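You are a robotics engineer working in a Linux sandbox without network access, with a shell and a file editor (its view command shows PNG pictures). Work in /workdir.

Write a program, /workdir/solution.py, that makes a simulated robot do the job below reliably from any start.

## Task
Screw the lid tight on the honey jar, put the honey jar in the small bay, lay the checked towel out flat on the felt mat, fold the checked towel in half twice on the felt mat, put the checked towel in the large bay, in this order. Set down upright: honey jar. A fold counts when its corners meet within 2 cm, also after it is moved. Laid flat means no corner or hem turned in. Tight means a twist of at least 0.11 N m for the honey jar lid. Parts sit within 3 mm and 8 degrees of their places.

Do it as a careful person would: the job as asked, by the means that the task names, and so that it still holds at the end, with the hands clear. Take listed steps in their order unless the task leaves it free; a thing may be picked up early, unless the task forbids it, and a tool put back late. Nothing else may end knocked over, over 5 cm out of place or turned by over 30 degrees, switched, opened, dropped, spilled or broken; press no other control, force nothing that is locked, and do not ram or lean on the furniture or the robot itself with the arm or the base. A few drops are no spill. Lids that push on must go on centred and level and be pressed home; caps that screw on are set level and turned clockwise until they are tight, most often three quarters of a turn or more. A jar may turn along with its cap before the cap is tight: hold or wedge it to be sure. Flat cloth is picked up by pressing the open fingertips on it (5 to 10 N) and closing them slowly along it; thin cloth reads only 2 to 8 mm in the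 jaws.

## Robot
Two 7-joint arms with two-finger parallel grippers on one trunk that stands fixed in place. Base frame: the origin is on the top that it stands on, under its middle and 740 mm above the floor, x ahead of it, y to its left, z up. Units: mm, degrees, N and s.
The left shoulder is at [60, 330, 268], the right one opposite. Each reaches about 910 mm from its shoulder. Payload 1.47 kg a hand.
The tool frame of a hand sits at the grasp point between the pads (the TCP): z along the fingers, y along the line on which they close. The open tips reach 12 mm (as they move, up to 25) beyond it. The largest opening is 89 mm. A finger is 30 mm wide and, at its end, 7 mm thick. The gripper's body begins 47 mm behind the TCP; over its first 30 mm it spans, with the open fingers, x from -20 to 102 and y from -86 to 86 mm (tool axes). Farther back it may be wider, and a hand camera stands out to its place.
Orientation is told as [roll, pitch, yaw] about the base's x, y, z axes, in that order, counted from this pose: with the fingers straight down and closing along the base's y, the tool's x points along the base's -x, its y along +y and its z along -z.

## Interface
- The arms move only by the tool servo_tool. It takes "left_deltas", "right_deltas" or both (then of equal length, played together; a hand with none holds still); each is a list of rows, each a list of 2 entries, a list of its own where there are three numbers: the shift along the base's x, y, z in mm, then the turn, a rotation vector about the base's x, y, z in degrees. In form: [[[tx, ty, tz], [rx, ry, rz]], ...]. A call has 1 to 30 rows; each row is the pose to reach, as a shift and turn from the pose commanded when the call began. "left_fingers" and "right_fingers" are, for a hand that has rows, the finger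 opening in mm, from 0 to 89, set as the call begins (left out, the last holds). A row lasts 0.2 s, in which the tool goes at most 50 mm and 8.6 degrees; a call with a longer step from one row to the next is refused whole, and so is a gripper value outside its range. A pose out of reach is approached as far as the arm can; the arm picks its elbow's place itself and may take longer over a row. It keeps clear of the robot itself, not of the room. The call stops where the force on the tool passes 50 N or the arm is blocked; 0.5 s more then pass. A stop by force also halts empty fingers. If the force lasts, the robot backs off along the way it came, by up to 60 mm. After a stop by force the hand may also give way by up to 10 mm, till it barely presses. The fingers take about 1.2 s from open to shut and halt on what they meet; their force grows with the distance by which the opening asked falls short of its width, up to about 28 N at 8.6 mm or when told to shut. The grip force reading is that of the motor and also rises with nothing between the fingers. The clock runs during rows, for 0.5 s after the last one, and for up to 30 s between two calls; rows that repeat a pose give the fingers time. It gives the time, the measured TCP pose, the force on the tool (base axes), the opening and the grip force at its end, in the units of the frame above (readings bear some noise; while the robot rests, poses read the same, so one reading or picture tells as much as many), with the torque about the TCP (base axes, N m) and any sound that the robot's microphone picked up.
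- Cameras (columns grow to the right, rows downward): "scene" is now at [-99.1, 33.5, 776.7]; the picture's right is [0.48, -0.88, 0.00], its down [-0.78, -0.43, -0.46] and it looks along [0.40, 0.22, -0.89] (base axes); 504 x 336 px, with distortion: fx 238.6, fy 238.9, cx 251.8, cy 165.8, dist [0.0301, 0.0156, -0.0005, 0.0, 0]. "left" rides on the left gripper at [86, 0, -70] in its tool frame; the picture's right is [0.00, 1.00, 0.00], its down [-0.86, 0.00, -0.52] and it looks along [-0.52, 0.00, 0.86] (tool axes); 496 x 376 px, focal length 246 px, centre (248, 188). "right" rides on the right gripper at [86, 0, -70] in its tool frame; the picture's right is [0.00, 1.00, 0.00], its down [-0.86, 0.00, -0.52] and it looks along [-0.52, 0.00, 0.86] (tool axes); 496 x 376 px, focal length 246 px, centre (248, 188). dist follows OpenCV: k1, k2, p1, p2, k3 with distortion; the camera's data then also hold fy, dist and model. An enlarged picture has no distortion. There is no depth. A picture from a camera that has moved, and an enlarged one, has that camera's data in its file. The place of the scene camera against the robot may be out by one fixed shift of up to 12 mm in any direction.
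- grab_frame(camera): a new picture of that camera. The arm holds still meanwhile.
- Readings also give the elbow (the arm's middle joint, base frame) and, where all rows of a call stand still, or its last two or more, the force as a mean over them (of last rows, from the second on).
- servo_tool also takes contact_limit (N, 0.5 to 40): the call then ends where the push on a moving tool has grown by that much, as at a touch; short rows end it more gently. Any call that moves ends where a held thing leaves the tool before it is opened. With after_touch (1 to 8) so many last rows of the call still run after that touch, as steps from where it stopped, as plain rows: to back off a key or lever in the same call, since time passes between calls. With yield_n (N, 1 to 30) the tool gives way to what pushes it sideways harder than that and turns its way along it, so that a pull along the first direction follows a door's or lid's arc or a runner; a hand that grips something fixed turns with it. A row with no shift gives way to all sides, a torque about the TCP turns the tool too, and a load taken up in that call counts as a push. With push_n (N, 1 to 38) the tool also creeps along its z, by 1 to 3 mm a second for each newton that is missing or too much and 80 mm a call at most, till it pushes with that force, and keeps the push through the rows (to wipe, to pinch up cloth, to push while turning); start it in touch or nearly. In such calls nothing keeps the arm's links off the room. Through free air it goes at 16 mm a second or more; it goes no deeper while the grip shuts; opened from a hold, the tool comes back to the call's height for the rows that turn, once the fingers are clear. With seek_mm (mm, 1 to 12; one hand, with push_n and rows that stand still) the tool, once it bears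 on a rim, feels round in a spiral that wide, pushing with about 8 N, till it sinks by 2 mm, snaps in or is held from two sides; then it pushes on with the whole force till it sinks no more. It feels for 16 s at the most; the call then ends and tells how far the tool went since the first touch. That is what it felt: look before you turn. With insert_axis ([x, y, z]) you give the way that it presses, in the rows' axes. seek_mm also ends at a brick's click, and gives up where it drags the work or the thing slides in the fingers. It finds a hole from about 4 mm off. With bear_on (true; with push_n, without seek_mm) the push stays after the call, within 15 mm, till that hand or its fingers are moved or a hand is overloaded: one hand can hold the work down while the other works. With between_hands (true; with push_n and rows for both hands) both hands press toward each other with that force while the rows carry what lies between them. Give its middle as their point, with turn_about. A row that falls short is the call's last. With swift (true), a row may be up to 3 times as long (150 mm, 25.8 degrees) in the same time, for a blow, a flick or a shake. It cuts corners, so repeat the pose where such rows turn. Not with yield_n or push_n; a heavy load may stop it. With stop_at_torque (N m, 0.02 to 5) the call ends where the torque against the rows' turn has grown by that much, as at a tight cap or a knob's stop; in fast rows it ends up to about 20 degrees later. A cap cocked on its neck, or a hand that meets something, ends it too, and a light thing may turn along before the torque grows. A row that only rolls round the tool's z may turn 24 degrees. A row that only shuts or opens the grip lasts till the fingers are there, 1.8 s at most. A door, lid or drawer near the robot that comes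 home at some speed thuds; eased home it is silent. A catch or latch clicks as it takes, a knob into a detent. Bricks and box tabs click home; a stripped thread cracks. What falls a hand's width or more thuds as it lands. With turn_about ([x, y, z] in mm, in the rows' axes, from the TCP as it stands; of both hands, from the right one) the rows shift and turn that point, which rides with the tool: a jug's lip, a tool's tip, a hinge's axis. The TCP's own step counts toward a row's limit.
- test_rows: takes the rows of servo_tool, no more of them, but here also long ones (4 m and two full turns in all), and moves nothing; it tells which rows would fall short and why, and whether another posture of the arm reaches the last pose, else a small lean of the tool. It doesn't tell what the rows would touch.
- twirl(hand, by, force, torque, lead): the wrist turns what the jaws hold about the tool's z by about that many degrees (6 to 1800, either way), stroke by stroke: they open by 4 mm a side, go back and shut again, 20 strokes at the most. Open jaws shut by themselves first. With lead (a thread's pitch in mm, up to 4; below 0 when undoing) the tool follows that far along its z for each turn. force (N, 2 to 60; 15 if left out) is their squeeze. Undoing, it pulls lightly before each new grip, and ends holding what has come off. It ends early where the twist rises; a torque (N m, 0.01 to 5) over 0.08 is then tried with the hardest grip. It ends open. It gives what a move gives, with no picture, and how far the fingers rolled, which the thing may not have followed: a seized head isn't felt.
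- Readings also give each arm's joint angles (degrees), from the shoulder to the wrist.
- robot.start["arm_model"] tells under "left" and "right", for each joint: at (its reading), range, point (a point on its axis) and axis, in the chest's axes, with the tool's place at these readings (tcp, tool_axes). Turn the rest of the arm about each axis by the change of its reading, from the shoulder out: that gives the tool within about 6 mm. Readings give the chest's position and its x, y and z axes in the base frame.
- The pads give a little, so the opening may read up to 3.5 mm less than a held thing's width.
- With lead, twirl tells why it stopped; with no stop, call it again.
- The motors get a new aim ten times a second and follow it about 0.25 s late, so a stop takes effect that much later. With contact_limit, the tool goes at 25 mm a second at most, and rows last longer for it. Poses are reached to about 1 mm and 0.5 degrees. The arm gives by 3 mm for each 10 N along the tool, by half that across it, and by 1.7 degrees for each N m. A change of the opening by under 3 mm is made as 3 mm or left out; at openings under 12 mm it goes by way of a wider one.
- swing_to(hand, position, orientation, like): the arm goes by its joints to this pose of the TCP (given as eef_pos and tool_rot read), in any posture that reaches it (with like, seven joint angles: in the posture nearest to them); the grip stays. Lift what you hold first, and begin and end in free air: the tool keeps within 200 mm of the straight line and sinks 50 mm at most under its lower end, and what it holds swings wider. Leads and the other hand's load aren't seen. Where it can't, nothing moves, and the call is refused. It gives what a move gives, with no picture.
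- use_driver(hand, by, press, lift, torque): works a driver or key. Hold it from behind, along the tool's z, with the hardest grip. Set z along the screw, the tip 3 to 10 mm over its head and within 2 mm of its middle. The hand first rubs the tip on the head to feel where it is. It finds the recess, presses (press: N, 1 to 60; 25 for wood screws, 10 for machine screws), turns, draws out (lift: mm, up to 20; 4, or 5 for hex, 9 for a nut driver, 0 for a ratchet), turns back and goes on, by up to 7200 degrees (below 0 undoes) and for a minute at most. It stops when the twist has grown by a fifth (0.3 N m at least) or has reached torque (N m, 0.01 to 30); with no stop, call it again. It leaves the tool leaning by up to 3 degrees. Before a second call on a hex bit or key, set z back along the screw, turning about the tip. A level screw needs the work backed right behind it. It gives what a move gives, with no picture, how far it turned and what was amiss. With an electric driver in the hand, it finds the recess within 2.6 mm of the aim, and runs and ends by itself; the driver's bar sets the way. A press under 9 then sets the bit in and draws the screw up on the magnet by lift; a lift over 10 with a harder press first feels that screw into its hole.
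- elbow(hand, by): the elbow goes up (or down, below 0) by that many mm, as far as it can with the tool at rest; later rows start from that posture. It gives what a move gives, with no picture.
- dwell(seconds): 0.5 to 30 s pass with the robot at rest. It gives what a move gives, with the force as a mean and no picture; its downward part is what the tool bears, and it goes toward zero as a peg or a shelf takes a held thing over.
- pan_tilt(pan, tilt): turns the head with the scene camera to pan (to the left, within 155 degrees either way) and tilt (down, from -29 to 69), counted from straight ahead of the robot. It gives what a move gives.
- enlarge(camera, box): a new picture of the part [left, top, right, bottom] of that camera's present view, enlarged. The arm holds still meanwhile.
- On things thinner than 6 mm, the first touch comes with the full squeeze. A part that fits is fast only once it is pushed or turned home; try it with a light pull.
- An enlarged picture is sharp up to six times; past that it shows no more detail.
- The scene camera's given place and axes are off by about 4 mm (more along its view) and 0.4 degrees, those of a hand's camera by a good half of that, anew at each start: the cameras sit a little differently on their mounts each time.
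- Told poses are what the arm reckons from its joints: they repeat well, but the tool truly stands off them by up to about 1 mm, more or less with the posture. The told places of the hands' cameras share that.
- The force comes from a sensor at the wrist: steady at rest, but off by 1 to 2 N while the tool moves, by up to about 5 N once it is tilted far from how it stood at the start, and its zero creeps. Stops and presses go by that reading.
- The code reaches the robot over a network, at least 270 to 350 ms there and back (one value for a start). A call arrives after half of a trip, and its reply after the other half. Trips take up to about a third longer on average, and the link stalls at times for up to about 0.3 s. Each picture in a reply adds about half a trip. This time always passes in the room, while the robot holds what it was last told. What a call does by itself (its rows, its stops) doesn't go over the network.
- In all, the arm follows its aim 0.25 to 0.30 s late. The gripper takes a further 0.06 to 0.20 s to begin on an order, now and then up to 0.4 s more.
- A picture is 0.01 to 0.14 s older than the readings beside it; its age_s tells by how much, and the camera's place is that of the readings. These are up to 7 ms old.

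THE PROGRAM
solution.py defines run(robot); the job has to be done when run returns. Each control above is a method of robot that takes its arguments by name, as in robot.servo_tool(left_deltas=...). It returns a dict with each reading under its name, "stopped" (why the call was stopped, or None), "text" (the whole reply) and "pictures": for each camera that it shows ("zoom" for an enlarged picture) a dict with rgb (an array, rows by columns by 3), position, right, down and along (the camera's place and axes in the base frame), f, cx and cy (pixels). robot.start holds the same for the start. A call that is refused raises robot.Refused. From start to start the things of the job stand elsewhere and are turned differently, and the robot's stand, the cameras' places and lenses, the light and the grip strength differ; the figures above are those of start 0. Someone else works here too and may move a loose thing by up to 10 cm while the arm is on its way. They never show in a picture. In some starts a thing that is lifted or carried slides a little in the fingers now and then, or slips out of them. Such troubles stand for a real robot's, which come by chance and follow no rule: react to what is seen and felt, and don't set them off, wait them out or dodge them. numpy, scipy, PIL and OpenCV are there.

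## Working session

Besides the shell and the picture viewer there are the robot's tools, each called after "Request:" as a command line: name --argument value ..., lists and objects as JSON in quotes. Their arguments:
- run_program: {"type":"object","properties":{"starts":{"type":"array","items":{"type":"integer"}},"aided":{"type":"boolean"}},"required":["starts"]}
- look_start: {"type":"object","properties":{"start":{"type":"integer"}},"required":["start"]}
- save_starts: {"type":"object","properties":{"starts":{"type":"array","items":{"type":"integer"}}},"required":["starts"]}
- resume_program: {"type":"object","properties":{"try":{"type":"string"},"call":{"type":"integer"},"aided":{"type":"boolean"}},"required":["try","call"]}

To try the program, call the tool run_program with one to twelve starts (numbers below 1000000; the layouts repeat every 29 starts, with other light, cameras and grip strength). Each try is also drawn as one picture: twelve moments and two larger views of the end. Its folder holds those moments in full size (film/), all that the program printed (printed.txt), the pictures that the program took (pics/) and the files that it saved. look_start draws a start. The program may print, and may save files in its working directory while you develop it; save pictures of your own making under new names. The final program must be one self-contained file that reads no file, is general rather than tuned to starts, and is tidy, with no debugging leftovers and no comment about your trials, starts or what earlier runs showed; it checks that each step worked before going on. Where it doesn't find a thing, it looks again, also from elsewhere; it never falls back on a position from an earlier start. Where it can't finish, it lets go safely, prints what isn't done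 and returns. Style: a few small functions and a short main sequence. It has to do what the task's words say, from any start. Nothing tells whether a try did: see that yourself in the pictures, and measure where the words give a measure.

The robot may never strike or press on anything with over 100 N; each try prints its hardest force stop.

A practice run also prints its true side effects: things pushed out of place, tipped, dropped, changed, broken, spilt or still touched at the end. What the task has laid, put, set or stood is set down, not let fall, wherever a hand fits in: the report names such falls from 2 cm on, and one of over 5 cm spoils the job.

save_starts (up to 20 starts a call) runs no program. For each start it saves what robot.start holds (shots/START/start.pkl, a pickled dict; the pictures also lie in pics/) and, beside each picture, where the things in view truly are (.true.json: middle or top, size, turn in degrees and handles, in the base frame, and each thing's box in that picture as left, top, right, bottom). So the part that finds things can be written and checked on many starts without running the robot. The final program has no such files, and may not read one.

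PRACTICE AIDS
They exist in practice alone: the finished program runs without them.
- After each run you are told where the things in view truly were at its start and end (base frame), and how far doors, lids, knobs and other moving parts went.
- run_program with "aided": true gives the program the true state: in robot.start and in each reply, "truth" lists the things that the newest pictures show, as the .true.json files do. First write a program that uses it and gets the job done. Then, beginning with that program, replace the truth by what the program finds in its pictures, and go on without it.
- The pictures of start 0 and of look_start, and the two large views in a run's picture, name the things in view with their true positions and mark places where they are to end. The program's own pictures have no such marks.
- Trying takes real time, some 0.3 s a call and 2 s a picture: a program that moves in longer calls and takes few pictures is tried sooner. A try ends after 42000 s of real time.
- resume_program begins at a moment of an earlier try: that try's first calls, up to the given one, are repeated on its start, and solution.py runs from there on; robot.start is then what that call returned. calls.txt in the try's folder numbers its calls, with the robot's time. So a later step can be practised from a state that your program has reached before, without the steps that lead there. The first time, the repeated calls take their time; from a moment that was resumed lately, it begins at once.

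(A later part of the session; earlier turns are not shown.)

```bash
cd /workdir && cat src/a_motion.py src/c_moves.py src/d_jar.py
```

```text
"""Close the honey jar, stow it, then spread, fold and stow the checked towel."""
from contextlib import suppress

import cv2
import numpy as np
from scipy.spatial.transform import Rotation

HANDS = ("left", "right")
OTHER = {"left": "right", "right": "left"}
SIDE = {"left": 1, "right": -1}
SHOULDER = {hand: np.array([60.0, 330.0 * SIDE[hand], 268.0]) for hand in HANDS}
UPPER_ARM, FOREARM, WRIST_OFFSET, HAND_LENGTH = 297.6, 351.0, 76.0, 247.0
FINGER_REACH, FINGER_HALF_WIDTH = 24.5, 15.0
FINGERS_DOWN = np.diag([-1.0, 1.0, -1.0])
AHEAD, LEFTWARD = np.eye(2)
OPEN = 89
PEDESTALS = [(SHOULDER[hand][:2], 67, 0, 340) for hand in HANDS] + [(np.array([15.0, 0.0]), 85, 0, 340)]
FINGER_IN_VIEW = np.array([[0, 376], [0, 325], [55, 305], [118, 216], [158, 216], [170, 275], [145, 376]])
FINGER_END_IN_VIEW = np.array([[102, 270], [126, 233], [139.5, 233], [145.5, 236], [155, 275]])

LID_WIDTH, LID_HEIGHT, LID_ON_JAR, JAR_HEIGHT = 49.0, 12.0, 65.5, 62.0
TOWEL_SIZE = (325.0, 452.0)
LAYER, RIM = 1.5, 2.5
MAT_SIZE, MAT_TOP = (410.0, 550.0), 3.0
TRAY_SIZE, TRAY_HEIGHT, TRAY_FLOOR = (400.0, 244.0), 40.0, 6.0
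TRAY_DIVIDER, SMALL_BAY, LARGE_BAY = 107.0, 152.0, -45.0


class Trouble(Exception):
    """A step did not work."""


# ---------------------------------------------------------------- poses
# A pose is [x, y, z, tilt about x, tilt about y, yaw]: the hand points down,
# turns by the yaw, and is then tilted by that rotation vector.

def unit(v):
    return np.asarray(v, float) / max(np.linalg.norm(v), 1e-9)


def heading(v):
    return np.degrees(np.arctan2(v[1], v[0]))


def direction(angle):
    return np.array([np.cos(np.radians(angle)), np.sin(np.radians(angle))])


def bearing(hand, point):
    return heading(np.asarray(point[:2]) - SHOULDER[hand][:2])


def radius(hand, point):
    return np.linalg.norm(np.asarray(point[:2]) - SHOULDER[hand][:2])


def rotation(pose):
    tilt = Rotation.from_rotvec([pose[3], pose[4], 0], degrees=True)
    return tilt * Rotation.from_euler("z", pose[5], degrees=True)


def tool_axes(pose):
    return rotation(pose).as_matrix() @ FINGERS_DOWN


def as_pose(point, turn, about):
    """The pose for this rotation, with the yaw counted nearest to `about`."""
    up = turn.apply([0, 0, 1])
    tilt = Rotation.from_rotvec(unit(np.cross([0, 0, 1], up)) * np.arccos(np.clip(up[2], -1, 1)))
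    yaw = heading((tilt.inv() * turn).apply([1, 0, 0]))
    return np.array([*point, *tilt.as_rotvec(degrees=True)[:2], about + (yaw - about + 180) % 360 - 180])


def swivel(pose, pivot, target, turn=(0, 0, 0)):
    """The pose turned about the pivot by a rotation vector, and shifted so that the pivot comes to the target."""
    spin = Rotation.from_rotvec(turn, degrees=True)
    return as_pose(target + spin.apply(pose[:3] - pivot), spin * rotation(pose), pose[5] + turn[2])


def placed(pose, xy=None, z=None):
    """The pose moved to another place or height, turned as before."""
    pose = np.array(pose, float)
    if xy is not None:
        pose[:2] = xy[:2]
    if z is not None:
        pose[2] = z
    return pose


def across(v):
    return np.array([-v[1], v[0]])


def yaw_along(line, about):
    """The yaw nearest to `about` at which the fingers close across the line."""
    return about + (heading(line) - about + 90) % 180 - 90


def reach(hand, point, yaw, axis=None, lean=0):
    """A pose at the point, tilted about the axis no further from `lean` than the arm needs.

    The wrist must be neither too near the shoulder nor too far from it, and the
    elbow must stay ahead of the wall behind the robot.
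    """
    out = np.append(direction(bearing(hand, point)), 0)
    axis = np.array([out[1], -out[0], 0]) if axis is None else np.append(axis[:2], 0)
    angles = np.arange(-60.0, 61.0)
    along = Rotation.from_rotvec(np.outer(angles, axis), degrees=True).apply([0, 0, -1])
    offset = out - (along @ out)[:, None] * along
    offset /= np.linalg.norm(offset, axis=1, keepdims=True)
    wrist = np.asarray(point) - HAND_LENGTH * along - WRIST_OFFSET * offset - SHOULDER[hand]
    span, level = np.linalg.norm(wrist, axis=1), np.hypot(wrist[:, 0], wrist[:, 1])
    bend = np.arccos(np.clip((UPPER_ARM**2 + span**2 - FOREARM**2) / (2 * UPPER_ARM * span), -1, 1))
    rise = np.arctan2(wrist[:, 2], level) + bend
    elbow_x = SHOULDER[hand][0] + UPPER_ARM * np.cos(rise) * wrist[:, 0] / np.maximum(level, 1)
    strain = np.maximum(0, 165 - span) + np.maximum(0, span - 620) + np.maximum(0, -55 - elbow_x)
    strain += np.maximum(0, 100 - wrist @ out)
    angle = angles[np.argmin(strain + 0.05 * np.abs(angles - lean))]
    return np.array([*point, *(angle * axis[:2]), yaw], float)


def touching_point(pose):
    """Where on the finger ends, in the tool's axes, a hand in this pose bears on the table."""
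    slant = np.clip(tool_axes(pose)[2, 0] / 0.3, -1, 1)
    return np.array([-0.6 * FINGER_HALF_WIDTH * slant, 0, FINGER_REACH])


def tip_offset(pose, point=None):
    """From the TCP to that point of the finger ends, taken at their lowest height."""
    axes = tool_axes(pose)
    offset = axes @ (touching_point(pose) if point is None else point)
    offset[2] = FINGER_REACH * axes[2, 2] - FINGER_HALF_WIDTH * abs(axes[2, 0])
    return offset


def tips_at(pose, xy, z, point=None):
    """The pose shifted so that the finger ends come to this place and height."""
    return np.append(np.append(xy, z) - tip_offset(pose, point), pose[3:])


def leaning(xy, toward, lean, yaw, z=MAT_TOP + LAYER):
    """The pose with the wrist leaning that way, in which the lower corners of the finger ends come to this place."""
    pose = np.array([0, 0, 0, *(lean * across(toward)), yaw], float)
    return tips_at(pose, xy, z, [-FINGER_HALF_WIDTH * np.sign(tool_axes(pose)[2, 0]), 0, FINGER_REACH])


# ---------------------------------------------------------------- the robot

class Rig:
    """The robot with its latest readings, moved by absolute poses."""

    def __init__(self, robot):
        self.robot = robot
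        self.state = dict(robot.start)
        self.taken = {}  # hand: the pose in which it took the jar or the lid
        self.pinched = {}  # hand: the point of its finger ends that holds the towel
        self.camera_shifts = {hand: [] for hand in HANDS}

    def call(self, name, **args):
        try:
            reply = getattr(self.robot, name)(**args)
        except self.robot.Refused as refusal:
            raise Trouble(f"{name} was refused: {refusal}")
        self.state.update(reply)
        return reply

    def read(self, hand, name):
        return np.array(self.state[f"{hand}_{name}"], float)

    def width(self, hand):
        return self.state[f"{hand}_gripper_width"]

    def pose(self, hand):
        point = self.read(hand, "eef_pos")
        wound = bearing(hand, point) + 180 + SIDE[hand] * self.read(hand, "joint angles")[6]
        return as_pose(point, Rotation.from_euler("xyz", self.read(hand, "tool_rot"), degrees=True), wound)

    def move(self, ways, fingers=None, step=45, turn=8, rest=0, may_stop=False, **options):
        """Take each hand through its list of poses, in step with the other."""
        rows = {hand: [self.pose(hand)] for hand in ways}
        for goals in zip(*ways.values()):
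            gaps = [goal - rows[hand][-1] for hand, goal in zip(ways, goals)]
            count = max(max(np.linalg.norm(g[:3]) / step, np.linalg.norm(g[3:]) / turn) for g in gaps)
            for hand, goal in zip(ways, goals):
                rows[hand] += list(np.linspace(rows[hand][-1], goal, int(count) + 2)[1:])
        for hand in ways:
            rows[hand] += rows[hand][-1:] * rest
        for first in range(0, len(next(iter(rows.values()))) - 1, 30):
            args = {f"{hand}_fingers": width for hand, width in (fingers or {}).items()}
            for hand in ways:
                base, *poses = rows[hand][first:first + 31]
                args[f"{hand}_deltas"] = [self.row(base, pose) for pose in poses]
            reply = self.call("servo_tool", **args, **options)
            stopped, short = reply["stopped"], max(np.linalg.norm(self.pose(hand)[:3] - rows[hand][:first + 31][-1][:3]) for hand in ways)
            if short > 25 and "the other arm" in reply["text"]:
                stopped = stopped or "the arms are in each other's way"
            if stopped and not may_stop:
                raise Trouble(stopped)
            if stopped:
                return stopped
        return None

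    @staticmethod
    def row(base, pose):
        turn = (rotation(pose) * rotation(base).inv()).as_rotvec(degrees=True)
        return [(pose[:3] - base[:3]).tolist(), turn.tolist()]

    def go(self, hand, *poses, fingers=None, **options):
        return self.move({hand: poses}, None if fingers is None else {hand: fingers}, **options)

    def grip(self, hands, width, rows=1, **options):
        """Set the opening with the hands at rest."""
        for hand in hands:
            options[f"{hand}_deltas"] = [[[0, 0, 0], [0, 0, 0]]] * rows
            options[f"{hand}_fingers"] = width
        self.call("servo_tool", **options)

    def swing(self, hand, pose, like=None):
        """Go to the pose by the joints, ending with the elbow up unless told otherwise."""
        angle = bearing(hand, pose)
        like = like or [-SIDE[hand] * angle, 0, 0, 130, 0, 60, SIDE[hand] * (pose[5] - angle - 180)]
        reply = self.call("swing_to", hand=hand, position=pose[:3].tolist(), like=[float(a) for a in like],
                          orientation=rotation(pose).as_euler("xyz", degrees=True).tolist())
        if reply["stopped"]:
            raise Trouble(reply["stopped"])

    def picture(self, hand):
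        """What the hand's camera sees, with the camera's place set right by the sight of the fingers."""
        picture = self.call("grab_frame", camera=hand)["pictures"][hand]
        shifts = self.camera_shifts[hand]
        if self.width(hand) > OPEN - 1.5 and len(shifts) < 5:
            shifts.append(camera_shift(picture))
        error = np.median(shifts or [[0, 0, 0]], axis=0) @ np.array([picture[axis] for axis in ("right", "down", "along")])
        fingers = [FINGER_IN_VIEW, FINGER_IN_VIEW * [-1, 1] + [picture["rgb"].shape[1], 0]]
        return dict(picture, position=picture["position"] + error, fingers=fingers)

    def overview(self):
        """The table between the arms, as the head sees it."""
        self.call("pan_tilt", pan=0, tilt=60)
        return dict(self.call("enlarge", camera="scene", box=[156, 102, 348, 230])["pictures"]["zoom"], fingers=[])
# ---------------------------------------------------------------- getting about

CLEAR_HEIGHT = 140


def withdraw(rig, hand):
    """Draw the hand back along its fingers until it is above the things on the table."""
    pose = rig.pose(hand)
    back = -tool_axes(pose)[:, 2]
    if pose[2] < CLEAR_HEIGHT - 10:
        rig.go(hand, pose + np.append(back * (CLEAR_HEIGHT - pose[2]) / max(back[2], 0.7), [0, 0, 0]))


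def travel(rig, hand, pose):
    """Bring the empty hand, wide open, to a pose above the table."""
    withdraw(rig, hand)
    gap = pose - rig.pose(hand)
    if np.linalg.norm(gap[:3]) < 200 and np.linalg.norm(gap[3:]) < 50:
        rig.go(hand, pose, fingers=OPEN)
        return
    try:
        rig.swing(hand, pose)
    except Trouble:
        here = rig.pose(hand)
        rig.go(hand, reach(hand, [*(SHOULDER[hand][:2] + 400 * direction(bearing(hand, here))), 250], here[5]))
        rig.swing(hand, pose)
    if rig.width(hand) < OPEN - 2:
        rig.grip([hand], OPEN)


def park(rig, hand):
    point = [340, 580 * SIDE[hand], 250]
    if np.linalg.norm(rig.pose(hand)[:3] - point) > 20:
        travel(rig, hand, reach(hand, point, bearing(hand, point) + 180))


def look(rig, hand, xy, z, yaw=None):
    travel(rig, hand, reach(hand, [*xy[:2], z], bearing(hand, xy) + 180 if yaw is None else yaw))
    return rig.picture(hand)


def search(rig, hand, name, finder, viewpoints):
    """Look from one viewpoint after another until the finder sees the thing."""
    for x, y, z, yaw in viewpoints:
        found = finder(look(rig, hand, (x, y), z, yaw))
        if found is not None:
            return found
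    raise Trouble(f"the {name} was not found")


def lower(rig, hand, pose, force):
    """Go gently to the pose or to the first touch, and tell the height reached."""
    rig.go(hand, pose, contact_limit=force, may_stop=True)
    return rig.pose(hand)[2]


def survey(rig):
    """Find the mat and the tray."""
    park(rig, "right")
    mat = search(rig, "left", "felt mat", find_mat,
                 [(440, 160, 430, 180), (400, 60, 430, 180), (460, 260, 430, 180), (330, 0, 430, 130)])
    return Table(mat, locate_tray(rig, mat.at(10, 425)))


def locate_tray(rig, near):
    shifts = [(120, 0, 400, 180), (160, -60, 430, 180), (60, 60, 400, 230), (100, -150, 430, 150)]
    return search(rig, "left", "tray", find_tray, np.add(shifts, [*near, 0, 0]))
# ---------------------------------------------------------------- the jar

LID_LOOSE, LID_TIGHT = 67.0, 64.0
TWIST_WANTED = 0.15
JAR_VIEWPOINTS = [(420, -230, 330, 190), (400, -360, 330, 150), (330, -80, 330, 220), (430, 0, 330, 180)]


def locate(rig, hand, name, finder, near=None, turn=180):
    """Find the thing, and hover over it until it is seen right under the hand."""
    for first in range(6):
        if near is None:
            viewpoints = np.roll(JAR_VIEWPOINTS, -(first // 2), axis=0)
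            near = search(rig, hand, name, lambda picture: finder(picture, (310, -200), 290), viewpoints)
        seen = finder(look(rig, hand, near, CLEAR_HEIGHT, bearing(hand, near) + turn), near, 110)
        if seen is not None and np.linalg.norm(seen[:2] - near[:2]) < 20:
            return seen
        near = seen
    raise Trouble(f"the {name} was not found from close by")


def lid_on_jar(picture, near, half):
    return find_lid(picture, near, half, [LID_ON_JAR])


def holds_jar(rig, hand):
    return 44 < rig.width(hand) < 56


def check_holds(rig, hand, name):
    if not holds_jar(rig, hand):
        raise Trouble(f"the {name} is not in the {hand} hand")


def grasp(rig, hand, name, xy, top, tips):
    """Take a round thing from above, with the finger ends at the given height."""
    pose = reach(hand, [*xy[:2], tips + FINGER_REACH], rig.pose(hand)[5])
    rig.go(hand, tips_at(pose, xy[:2], top + 12), fingers=72)
    low = tips_at(pose, xy[:2], tips)
    if lower(rig, hand, low, 6) > low[2] + 4:
        raise Trouble(f"the fingers landed on something at the {name}")
    rig.grip([hand], 0)
    check_holds(rig, hand, name)
    rig.taken[hand] = rig.pose(hand)
    return rig.pose(hand)


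def set_down(rig, hand, name, pose):
    """Lower the held thing to about this pose, and let go once it stands."""
    rig.go(hand, placed(pose, z=pose[2] + 18))
    check_holds(rig, hand, name)
    lower(rig, hand, placed(pose, z=pose[2] - 10), 2.5)
    open_up(rig, hand)


def open_up(rig, hand):
    rig.grip([hand], 70)
    rig.taken.pop(hand, None)
    withdraw(rig, hand)


def clear_spots(mat):
    """Places beside the mat that suit both arms, the best first."""
    edge = mat.at(0, -MAT_SIZE[1] / 2)[1]
    return [np.array([x, min(edge - 45, -130) - y]) for y in (0, 70, 140) for x in (350, 385, 315)]


def make_room(rig, table, lid):
    """Find the open jar, and see that the hand can stand upright over it and get at the lid."""
    finder = lambda picture, near, half: find_jar(picture, near, half, lid)
    jar = locate(rig, "right", "jar", finder)
    if radius("right", jar) > 255 and np.linalg.norm(jar - lid[:2]) > 125:
        return jar
    spot = max(clear_spots(table.mat), key=lambda spot: min(np.linalg.norm(spot - lid[:2]), 140))
    start = grasp(rig, "right", "jar", jar, JAR_HEIGHT, 22)
    end = placed(start, start[:2] + spot - jar)
    rig.go("right", placed(start, z=start[2] + 25), rest=1)
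    rig.go("right", placed(end, z=end[2] + 25), step=30)
    set_down(rig, "right", "jar", end)
    return spot


def aim_lid(rig, held, lid, jar):
    """Carry the lid to the jar, and tell where exactly the jar stands."""
    for _ in range(4):
        shift = np.append(jar - lid[:2] - 25 * tool_axes(held)[:2, 0], 130)
        rig.go("right", held + np.append(shift, [0, 0, 0]))
        check_holds(rig, "right", "lid")
        seen = find_jar(rig.picture("right"), jar, 130, lid + shift)
        if seen is None:
            break
        if np.linalg.norm(seen - jar) < 20:
            return seen
        jar = seen
    raise Trouble("the jar was not where it had been")


def seat_lid(rig, seat):
    """Lower the lid on the neck and feel for the place where it sinks; tell whether it did."""
    rig.go("right", placed(seat, z=seat[2] + 18))
    if lower(rig, "right", placed(seat, z=seat[2] - 3), 2.5) > seat[2] + 0.5:
        rig.grip(["right"], 0, rows=3, push_n=6, seek_mm=5, insert_axis=[0, 0, -1])
    check_holds(rig, "right", "lid")
    return -7 < rig.pose("right")[2] - seat[2] < 0.7


def put_lid_on(rig, table):
    """Lay the lid on the jar, unless it is there already, and tell where the jar stands."""
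    lid = locate(rig, "right", "lid", find_lid)
    if lid[2] == LID_ON_JAR:
        return lid[:2]
    jar = make_room(rig, table, lid)
    lid = locate(rig, "right", "lid", lambda *view: find_lid(*view, [LID_HEIGHT]), lid)
    held = grasp(rig, "right", "lid", lid, LID_HEIGHT, 1.5)
    rig.go("right", placed(held, held[:2] + 30 * direction(bearing("right", held)), held[2] + 100))
    for _ in range(3):
        jar = aim_lid(rig, held, lid, jar)
        if seat_lid(rig, placed(held, held[:2] + jar - lid[:2], held[2] + LID_LOOSE - LID_HEIGHT)):
            open_up(rig, "right")
            return jar
        withdraw(rig, "right")
    raise Trouble("the lid did not sink on the neck")


def run_lid_down(rig, jar):
    """Turn the lid down its thread and lift the jar by it."""
    lid = locate(rig, "right", "lid on the jar", lid_on_jar, jar, turn=335)
    empty = rig.read("right", "force")[2]
    grasp(rig, "right", "lid", lid, LID_LOOSE, LID_LOOSE - LID_HEIGHT + 1)
    rig.grip(["right"], 0, rows=2, push_n=4)
    for _ in range(2):
        rig.call("servo_tool", right_deltas=[[[0, 0, 0], [0, 0, -14 * row]] for row in range(1, 11)], push_n=4)
    standing = rig.taken["right"] = rig.pose("right") * [1, 1, 1, 0, 0, 1]
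    rig.go("right", placed(standing, z=standing[2] + 10), rest=3)
    if empty - rig.read("right", "force")[2] < 1.1:
        raise Trouble("the lid did not take the thread")
    return standing


def twist(rig):
    rig.grip(["right"], 0, rows=4)
    return rig.read("right", "ft_torque")[2]


def turn_lid_tight(rig):
    """Turn the lid of the jar that the left hand holds until the wrist feels enough twist."""
    check_holds(rig, "left", "jar")
    slack = twist(rig)
    for _ in range(24):
        if rig.read("right", "joint angles")[6] > 152:
            rig.grip(["right"], 66)
            rig.go("right", rig.pose("right") + [0, 0, 0, 0, 0, 80])
            rig.grip(["right"], 0)
        rig.call("servo_tool", right_deltas=[[[0, 0, -0.03 * row], [0, 0, -3 * row]] for row in range(1, 7)],
                 stop_at_torque=0.13)
        if abs(twist(rig) - slack) > TWIST_WANTED:
            return
    raise Trouble("the lid did not get tight")


def close_jar(rig, table):
    """Screw the lid on with the right hand while the left holds the jar, and tell where it stands."""
    park(rig, "left")
    standing = run_lid_down(rig, put_lid_on(rig, table))
    spot = clear_spots(table.mat)[0]
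    rig.go("right", placed(standing, z=105), placed(standing, spot, 105), placed(standing, spot, 205), step=30)
    check_holds(rig, "right", "jar")
    side = np.array([*spot, 150, -89.8, 0, 270])
    beside = placed(side, spot + [0, 120], 210)
    rig.swing("left", beside, like=[35, 10, 0, 145, 115, 79, 23])
    side[5] = beside[5] = yaw_along([0, 1], rig.pose("left")[5])
    try:
        rig.go("left", placed(side, spot + [0, 60]), side, fingers=80)
        rig.grip(["left"], 0)
        turn_lid_tight(rig)
    finally:
        rig.grip(["left"], 80)
        rig.go("left", placed(side, spot + [0, 60]), beside)
    set_down(rig, "right", "jar", placed(rig.pose("right") * [1, 1, 1, 0, 0, 1], z=standing[2]))
    return spot


def stow_jar(rig, table, jar):
    """Stand the closed jar in the small bay."""
    park(rig, "right")
    tray = table.tray = locate_tray(rig, table.tray.centre)
    bay = tray.at(SMALL_BAY, 0)
    lid = locate(rig, "left", "jar", lid_on_jar, jar)
    start = grasp(rig, "left", "jar", lid, LID_TIGHT, 24)
    end = np.array([*bay, start[2] + TRAY_FLOOR, *start[3:5], yaw_along(tray.axes[0], 180)])
    height = start[2] + 95
    rig.go("left", placed(start, z=height), rest=1)
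    rig.go("left", placed(end, [400, (lid[1] + bay[1]) / 2], height), placed(end, z=height), step=35, rest=1)
    rig.go("left", placed(end, z=end[2] + TRAY_HEIGHT + 5))
    if lower(rig, "left", placed(end, z=end[2] + 18), 3) > end[2] + 22:
        raise Trouble("the jar met something above the bay")
    set_down(rig, "left", "jar", end)
    if lid_match(look(rig, "left", bay, CLEAR_HEIGHT + 20, end[5]), bay, 20, LID_TIGHT + TRAY_FLOOR)[0] < 0.45:
        raise Trouble("the jar is not seen standing in the small bay")
```

```bash
cd /workdir && cat src/e_cloth.py src/f_towel.py
```

```text
# ---------------------------------------------------------------- handling cloth

PINCH_OPENING, PINCH_FORCE, PAD_INSET = 44, 7, 12
TIP_MIDDLE = np.array([0, 0, FINGER_REACH])
LANE = 320
VARIANT = {}


def see_towel(rig, table):
    """The outline of the whole towel, seen from high above the mat."""
    park(rig, "right")
    shifts = [(140, -40, 410, 180), (150, -200, 430, 170), (60, 60, 410, 200)]
    finder = lambda picture: find_towel(picture, table, table.mat.at(0, -100), 550)
    return search(rig, "left", "towel", finder, np.add(shifts, [*table.mat.centre, 0, 0]))


def see_bay(rig, tray):
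    return find_in_bay(look(rig, "left", tray.at(LARGE_BAY + 80, 0), 240, 180), tray)


def see_tip(rig, hand, table, near, toward):
    """Hover by the towel's furthest point that way until it is seen close to the hand; give the outline there."""
    for _ in range(5):
        spot = near + direction(bearing(hand, near)) * max(30, 290 - radius(hand, near))
        spot = np.maximum(spot * [1, SIDE[hand]], [230, -220]) * [1, SIDE[hand]]
        outline = find_towel(look(rig, hand, spot, 220), table, near, 190)
        tip = near - 110 * unit(toward) if outline is None else tip_of(outline, toward)[0]
        if np.linalg.norm(tip - near) < 75:
            return outline
        near = tip
    raise Trouble("no corner of the towel was found")


def holding(hand, point, yaw, pinched=None, axis=None):
    """A pose with the finger ends at the point, turned to the yaw as far as the wrist allows."""
    yaw = np.clip(yaw, bearing(hand, point) + 15, bearing(hand, point) + 345)
    return tips_at(reach(hand, np.add(point, [0, 0, FINGER_REACH]), yaw, axis), point[:2], point[2], pinched)


def pinching(hand, xy, closing, about=None):
    """The pose in which both finger ends lie on cloth at this place and close that way."""
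    yaw = yaw_along(across(closing), bearing(hand, xy) + 180 if about is None else about)
    return holding(hand, [*xy, MAT_TOP + LAYER], yaw, axis=closing)


def tips(rig, hand):
    pose = rig.pose(hand)
    return pose[:3] + tip_offset(pose, rig.pinched[hand])


def between_tips(rig):
    return (tips(rig, "left") + tips(rig, "right")) / 2


def span_of(rig):
    return np.linalg.norm(tips(rig, "left") - tips(rig, "right"))


def press(rig, hand, low, opening, force):
    """Come down from above with this opening and bear on the cloth."""
    if np.linalg.norm(low[:2] - rig.pose(hand)[:2]) > 200:
        travel(rig, hand, placed(low, z=CLEAR_HEIGHT))
    rig.go(hand, placed(low, z=low[2] + 75), fingers=opening)
    rig.go(hand, low, step=30)
    rig.grip([hand], opening, rows=3, push_n=force)


def rise(rig, hands, by):
    """Raise the hands, also past the stop that comes when cloth slides out of them."""
    goals = {hand: [rig.pose(hand) + [0, 0, by, 0, 0, 0]] for hand in hands}
    if rig.move(goals, step=25, may_stop=True):
        rig.move(goals, step=25, may_stop=True)


def nip(rig, hand, shift=(0, 0)):
    """Close the fingers along the cloth that they bear on; tell whether it then hangs on."""
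    if np.any(shift):
        rig.go(hand, rig.pose(hand) + [*shift, 0, 0, 0, 0], fingers=0, step=8, push_n=PINCH_FORCE)
    rig.grip([hand], 0, rows=2, push_n=PINCH_FORCE)
    rise(rig, [hand], 14)
    rig.pinched[hand] = touching_point(rig.pose(hand))
    if rig.width(hand) < 1.3:
        release(rig, [hand])
    return hand in rig.pinched


def pinch(rig, hand, low, opening=PINCH_OPENING):
    press(rig, hand, low, opening, PINCH_FORCE)
    return nip(rig, hand)


def release(rig, hands, opening=PINCH_OPENING):
    rig.grip(hands, opening, rows=3)
    rise(rig, hands, 45)
    for hand in hands:
        rig.pinched.pop(hand, None)


def slip_off(rig, hand, opening=22, shift=None, step=20):
    """Open a little and slide the fingers off the cloth, back along themselves unless told otherwise."""
    rig.grip([hand], opening, rows=3)
    pose = rig.pose(hand)
    goal = pose + [*(-75 * tool_axes(pose)[:, 2] if shift is None else shift), 0, 0, 0]
    if rig.go(hand, goal, step=step, may_stop=True):
        rig.go(hand, goal, step=step, may_stop=True)
    del rig.pinched[hand]


def pinch_tip(rig, hand, table, near, toward, ridge):
    """Take hold of the towel's furthest point that way.

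    The fingers close along one of its sides, since cloth that is pushed on the bias
    shears instead of buckling; a narrow tip is taken across.
    """
    for attempt in range(4):
        near, sides = tip_of(see_tip(rig, hand, table, near, toward), toward)
        opening = PINCH_OPENING + 6 * attempt
        closing, other = sorted(sides, key=lambda side: abs(side @ ridge))
        spot = near + closing * (opening / 2 + 9) + across(closing) * np.sign(across(closing) @ other) * PAD_INSET
        if closing @ other > 0.55 and attempt % 2 == 0:
            closing, spot = across(unit(closing + other)), near + 30 * unit(closing + other)
        if pinch(rig, hand, pinching(hand, spot, closing), opening):
            return
    raise Trouble("the towel's corner could not be pinched")


def check_pinches(rig):
    for hand in rig.pinched:
        if rig.width(hand) < 0.7:
            raise Trouble(f"the towel slipped from the {hand} hand")


def carry(rig, ways, turn=0, **options):
    """Take the finger ends of each hand through its points, turning the hands meanwhile."""
    poses = {}
    for hand, points in ways.items():
        corners = np.array([tips(rig, hand), *points], float)
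        shares = np.linspace(0, 1, 3 * len(points) + 1)[1:]
        path = np.stack([np.interp(shares, np.linspace(0, 1, len(corners)), column) for column in corners.T], -1)
        yaw = rig.pose(hand)[5]
        poses[hand] = [holding(hand, point, yaw + turn * share, rig.pinched[hand]) for point, share in zip(path, shares)]
    rig.move(poses, **options)
    check_pinches(rig)


def carry_edge(rig, middles, span, **options):
    """Carry the cloth with the hands side by side, the point between them passing through the middles."""
    turn = 90 - heading(tips(rig, "left") - tips(rig, "right"))
    ways = {hand: [np.add(middle, [0, SIDE[hand] * span / 2, 0]) for middle in middles] for hand in HANDS}
    carry(rig, ways, turn, **options)


def hang_between(rig, middle, most):
    """Lift the cloth with both hands and draw them apart until it is taut; tell how far apart they got."""
    carry_edge(rig, [middle], min(span_of(rig), most) - 12)
    more = np.array([0, (most - span_of(rig)) / 2, 0, 0, 0, 0])
    rig.move({hand: [rig.pose(hand) + SIDE[hand] * more] for hand in HANDS}, contact_limit=2.5, may_stop=True)
    check_pinches(rig)
    print("span", span_of(rig))
    return span_of(rig)


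def drop_end(rig, hand):
    carry(rig, {hand: [[*tips(rig, hand)[:2], 25]]})
    release(rig, [hand])


def put_towel_back(rig):
    """Leave the towel to one hand, which lowers it on the mat."""
    for hand in sorted(rig.pinched, key=rig.width):
        if len(rig.pinched) == 2 or rig.width(hand) < 0.7:
            release(rig, [hand])
            park(rig, hand)
    for hand in list(rig.pinched):
        park(rig, OTHER[hand])
        carry(rig, {hand: [[*tips(rig, hand)[:2], 330], [LANE, 200 * SIDE[hand], 450], [LANE, 60, 250], [LANE, 60 - 100 * SIDE[hand], 40]]})
        release(rig, [hand])
# ---------------------------------------------------------------- spreading the towel

DIAGONAL_SPAN, LONG_EDGE_SPAN, SLIDE_FORCE = 455, 350, 9


def towel_place(table):
    """The middle of the flat towel's near edge: far out and to the right, clear of the left arm's foot."""
    ahead, left = table.mat.at(MAT_SIZE[0] / 2 - TOWEL_SIZE[0] - 10, (TOWEL_SIZE[1] - MAT_SIZE[1]) / 2 + 10)
    return np.array([max(ahead, 108), left])


def see_heap(rig, table):
    """The outline of the towel on the table, fetched back first if it lies badly folded in the bay."""
    with suppress(Trouble):
        return see_towel(rig, table)
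    outline = see_bay(rig, table.tray)
    if outline is not None:
        pinch(rig, "left", pinching("left", outline.mean(0), AHEAD) + [0, 0, 12, 0, 0, 0], 60)
        put_towel_back(rig)
    return see_towel(rig, table)


def take_heap(rig, table):
    """Pinch the towel where it juts out most, or on its top if it is in layers there, and tell with which hand."""
    outline = see_heap(rig, table)
    middle, box = outline.mean(0), Box(outline)
    hand = "left" if middle[1] > -60 else "right"
    park(rig, OTHER[hand])
    handy = np.array([radius(hand, point) > 250 and point[0] < table.edge - 15 for point in outline])
    point = outline[np.argmax(np.linalg.norm(outline - middle, axis=1) * handy)]
    if area(outline) < 0.85 * box.size.prod():
        pinch_tip(rig, hand, table, point, unit(point - middle), across(direction(bearing(hand, point))))
        if rig.width(hand) < 5:
            return hand
        release(rig, [hand])
    low = pinching(hand, 0.55 * point + 0.45 * middle, box.axes[1])
    if not pinch(rig, hand, placed(low, z=low[2] + 8), 60):
        raise Trouble("the towel could not be pinched")
    return hand


def take_tail(rig, hand, table):
    """Let the towel hang from one hand, draw it out along the table, and pinch its tail with the other."""
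    side, top = SIDE[hand], np.array([LANE, -150 * SIDE[hand], 560])
    for short in (0, 230):
        turn = bearing(hand, top) + 180 + 45 * side - rig.pose(hand)[5]
        carry(rig, {hand: [[LANE, tips(rig, hand)[1] * 0.5, 330], top]}, turn, rest=4)
        carry(rig, {hand: [[LANE, (230 - 0.8 * short) * side, 270 - short / 3], [LANE, (490 - short) * side, 150 - short / 3]]})
        try:
            return pinch_tip(rig, OTHER[hand], table, np.array([LANE, 70.0 * side]), -side * LEFTWARD, LEFTWARD)
        except Trouble:
            park(rig, OTHER[hand])
    raise Trouble("the towel's tail could not be taken")


def leave_to(rig, hand):
    """Let the towel that both hands hold hang from this one alone."""
    if tips(rig, hand)[2] < 100:
        x, y, _ = between_tips(rig)
        carry_edge(rig, [[(x + LANE + 40) / 2, y / 2, 200], [LANE + 40, 0, 320]], max(span_of(rig) - 12, 200))
    release(rig, [OTHER[hand]])
    park(rig, OTHER[hand])


def hold_diagonal(rig, table, hand):
    """End with two opposite corners in the hands: the tail of a freely hanging cloth is a corner."""
    for _ in range(4):
        take_tail(rig, hand, table)
        if span_of(rig) > 330 and hang_between(rig, [LANE + 40, 0, 320], DIAGONAL_SPAN + 15) > DIAGONAL_SPAN:
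            return
        hand = OTHER[hand]
        leave_to(rig, hand)
    raise Trouble("the towel did not come untangled")


def hold_long_edge(rig, table):
    """Lay the towel down by its diagonal, so that both other corners show; tell which hand swapped to the upper one."""
    span, line = span_of(rig), table.edge - 250
    carry_edge(rig, [[line + 300, 0, 320], [line + 300, 0, 130]], span)
    carry_edge(rig, [[line + 60, 0, 70], [line - 20, 0, 40]], span, step=30)
    picture = rig.overview()
    outline = find_towel(picture, table, (line + 150, 0), 180)
    if outline is None:
        raise Trouble("the towel's flaps were not seen")
    hand, tip = upper_flap(picture, outline)
    drop_end(rig, hand)
    pinch_tip(rig, hand, table, tip, np.array([1, 0.4 * SIDE[hand]]), unit(tip - tips(rig, OTHER[hand])[:2]))
    return hand


def lay_outward(rig, table):
    """Draw the towel out over the table until the held edge hangs over the far side; let go if it has unfolded."""
    y = towel_place(table)[1]
    span = hang_between(rig, [LANE, y, 310], TOWEL_SIZE[1] - 10) - 4
    if span < LONG_EDGE_SPAN:
        return False
    carry_edge(rig, [[215, y, 300]], span, rest=2)
    carry_edge(rig, [[345, y, 180], [table.edge + 45, y, 40]], span, step=30)
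    outline = find_towel(rig.overview(), table, (table.edge - 150, y), 200)
    trails = [table.edge - np.min(outline[np.abs(outline[:, 1] - y - aside) < 10, 0], initial=table.edge)
              for aside in (-110, 0, 110)] if outline is not None else [0]
    print("trails", trails)
    if np.mean(trails) < 190 or min(trails) < 140:
        return False
    release(rig, HANDS)
    return True


def see_near_corners(rig, table, ahead):
    """The corners of the towel's near edge, or None unless that edge lies out flat."""
    corners, missing = {}, []
    for hand in HANDS:
        near, toward = [ahead, towel_place(table)[1] + SIDE[hand] * TOWEL_SIZE[1] / 2], SIDE[hand] * LEFTWARD - AHEAD
        corners[hand], gap = corner_of(see_tip(rig, hand, table, np.array(near), toward), toward)
        missing.append(gap)
    print("near", corners, missing)
    return corners, max(missing) < 8 and abs(np.linalg.norm(corners["left"] - corners["right"]) - TOWEL_SIZE[1] - 8) < 17


def draw_in(rig, table, corners):
    """Press on the near corners and slide the towel in over the table's edge, which combs out the far ones."""
    goals = {}
    for hand in HANDS:
        goal = towel_place(table) + SIDE[hand] * (TOWEL_SIZE[1] / 2 + 3) * LEFTWARD
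        goals[hand] = pinching(hand, goal + [30, -SIDE[hand] * 36], LEFTWARD)
        press(rig, hand, goals[hand] + [*(corners[hand] - goal), 0, 0, 0, 0], 30, 6)
    for share in (0, 1 / 4, 1 / 3, 1 / 2, 1):
        ways = {}
        for hand in HANDS:
            pose, spare = rig.pose(hand), rig.read(hand, "force")[2] - SLIDE_FORCE
            ways[hand] = [placed(pose + share * (goals[hand] - pose), z=pose[2] + np.clip(0.2 * spare, -1.5, 1.5))]
        rig.move(ways, step=12)
    rise(rig, HANDS, 45)


def see_corners(rig, table):
    """The towel's corners by (far or near, left or right), and those of them at which it does not lie flat."""
    outline = see_towel(rig, table)
    found = {key: corner_of(outline, np.array(key)) for key in ((1, 1), (1, -1), (-1, -1), (-1, 1))}
    corners = {key: corner for key, (corner, _) in found.items()}
    points = np.array(list(corners.values()))
    sides = np.linalg.norm(points - np.roll(points, 1, 0), axis=1) - np.tile(TOWEL_SIZE, 2)
    print("flat", round(area(outline) / np.prod(TOWEL_SIZE), 3), sides, np.array([gap for _, gap in found.values()]))
    if area(outline) < np.prod(TOWEL_SIZE) or sides.min() < -9 or sides.max() > 28:
        return corners, list(corners)
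    allowed = lambda key: 9 if key[0] > 0 else 19 if radius("left", corners[key]) < 85 else 13
    return corners, [key for key, (_, gap) in found.items() if gap > allowed(key)]


def stroke(rig, hand, start, end, z):
    """Sweep the shut fingers over the cloth at this height, and press it flat where they end."""
    start, end = (pinching(hand, xy, unit(end - start)) + [0, 0, z - MAT_TOP - LAYER, 0, 0, 0] for xy in (start, end))
    if np.linalg.norm(start[:2] - rig.pose(hand)[:2]) > 200:
        travel(rig, hand, placed(end, z=CLEAR_HEIGHT))
    rig.go(hand, placed(start, z=start[2] + 45), start, fingers=0, step=25)
    rig.go(hand, end, step=12)
    rig.grip([hand], 0, rows=3, push_n=PINCH_FORCE)
    rise(rig, [hand], 45)


def smooth_out(rig, table):
    """Flatten the far corners if need be; tell where the corners are and whether the towel lies flat."""
    corners, faults = see_corners(rig, table)
    for _ in range(2):
        if not faults or min(faults)[0] < 0:
            break
        for hand in [hand for hand in HANDS if (1, SIDE[hand]) in faults]:
            corner, outward = corners[1, SIDE[hand]], unit([1, SIDE[hand]])
            stroke(rig, hand, corner - 55 * outward, corner - 9 * outward, MAT_TOP + 3.5)
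        corners, faults = see_corners(rig, table)
    return corners, not faults


def spread(rig, table):
    """Lay the towel out flat on the mat, and tell where its corners are."""
    hand = take_heap(rig, table)
    for _ in range(4):
        hold_diagonal(rig, table, hand)
        hand = hold_long_edge(rig, table)
        for relaid in range(4):
            if not lay_outward(rig, table):
                break
            edge, smooth = see_near_corners(rig, table, table.edge - 215)
            ahead = -1
            if smooth:
                draw_in(rig, table, edge)
                corners, flat = smooth_out(rig, table)
                if flat:
                    return corners
                edge, ahead = {side: corners[1, SIDE[side]] for side in HANDS}, 1
            for side in HANDS:
                pinch_tip(rig, side, table, edge[side], np.array([0.6 * ahead, SIDE[side]]), LEFTWARD)
        leave_to(rig, hand)
    raise Trouble("the towel does not lie flat")
```

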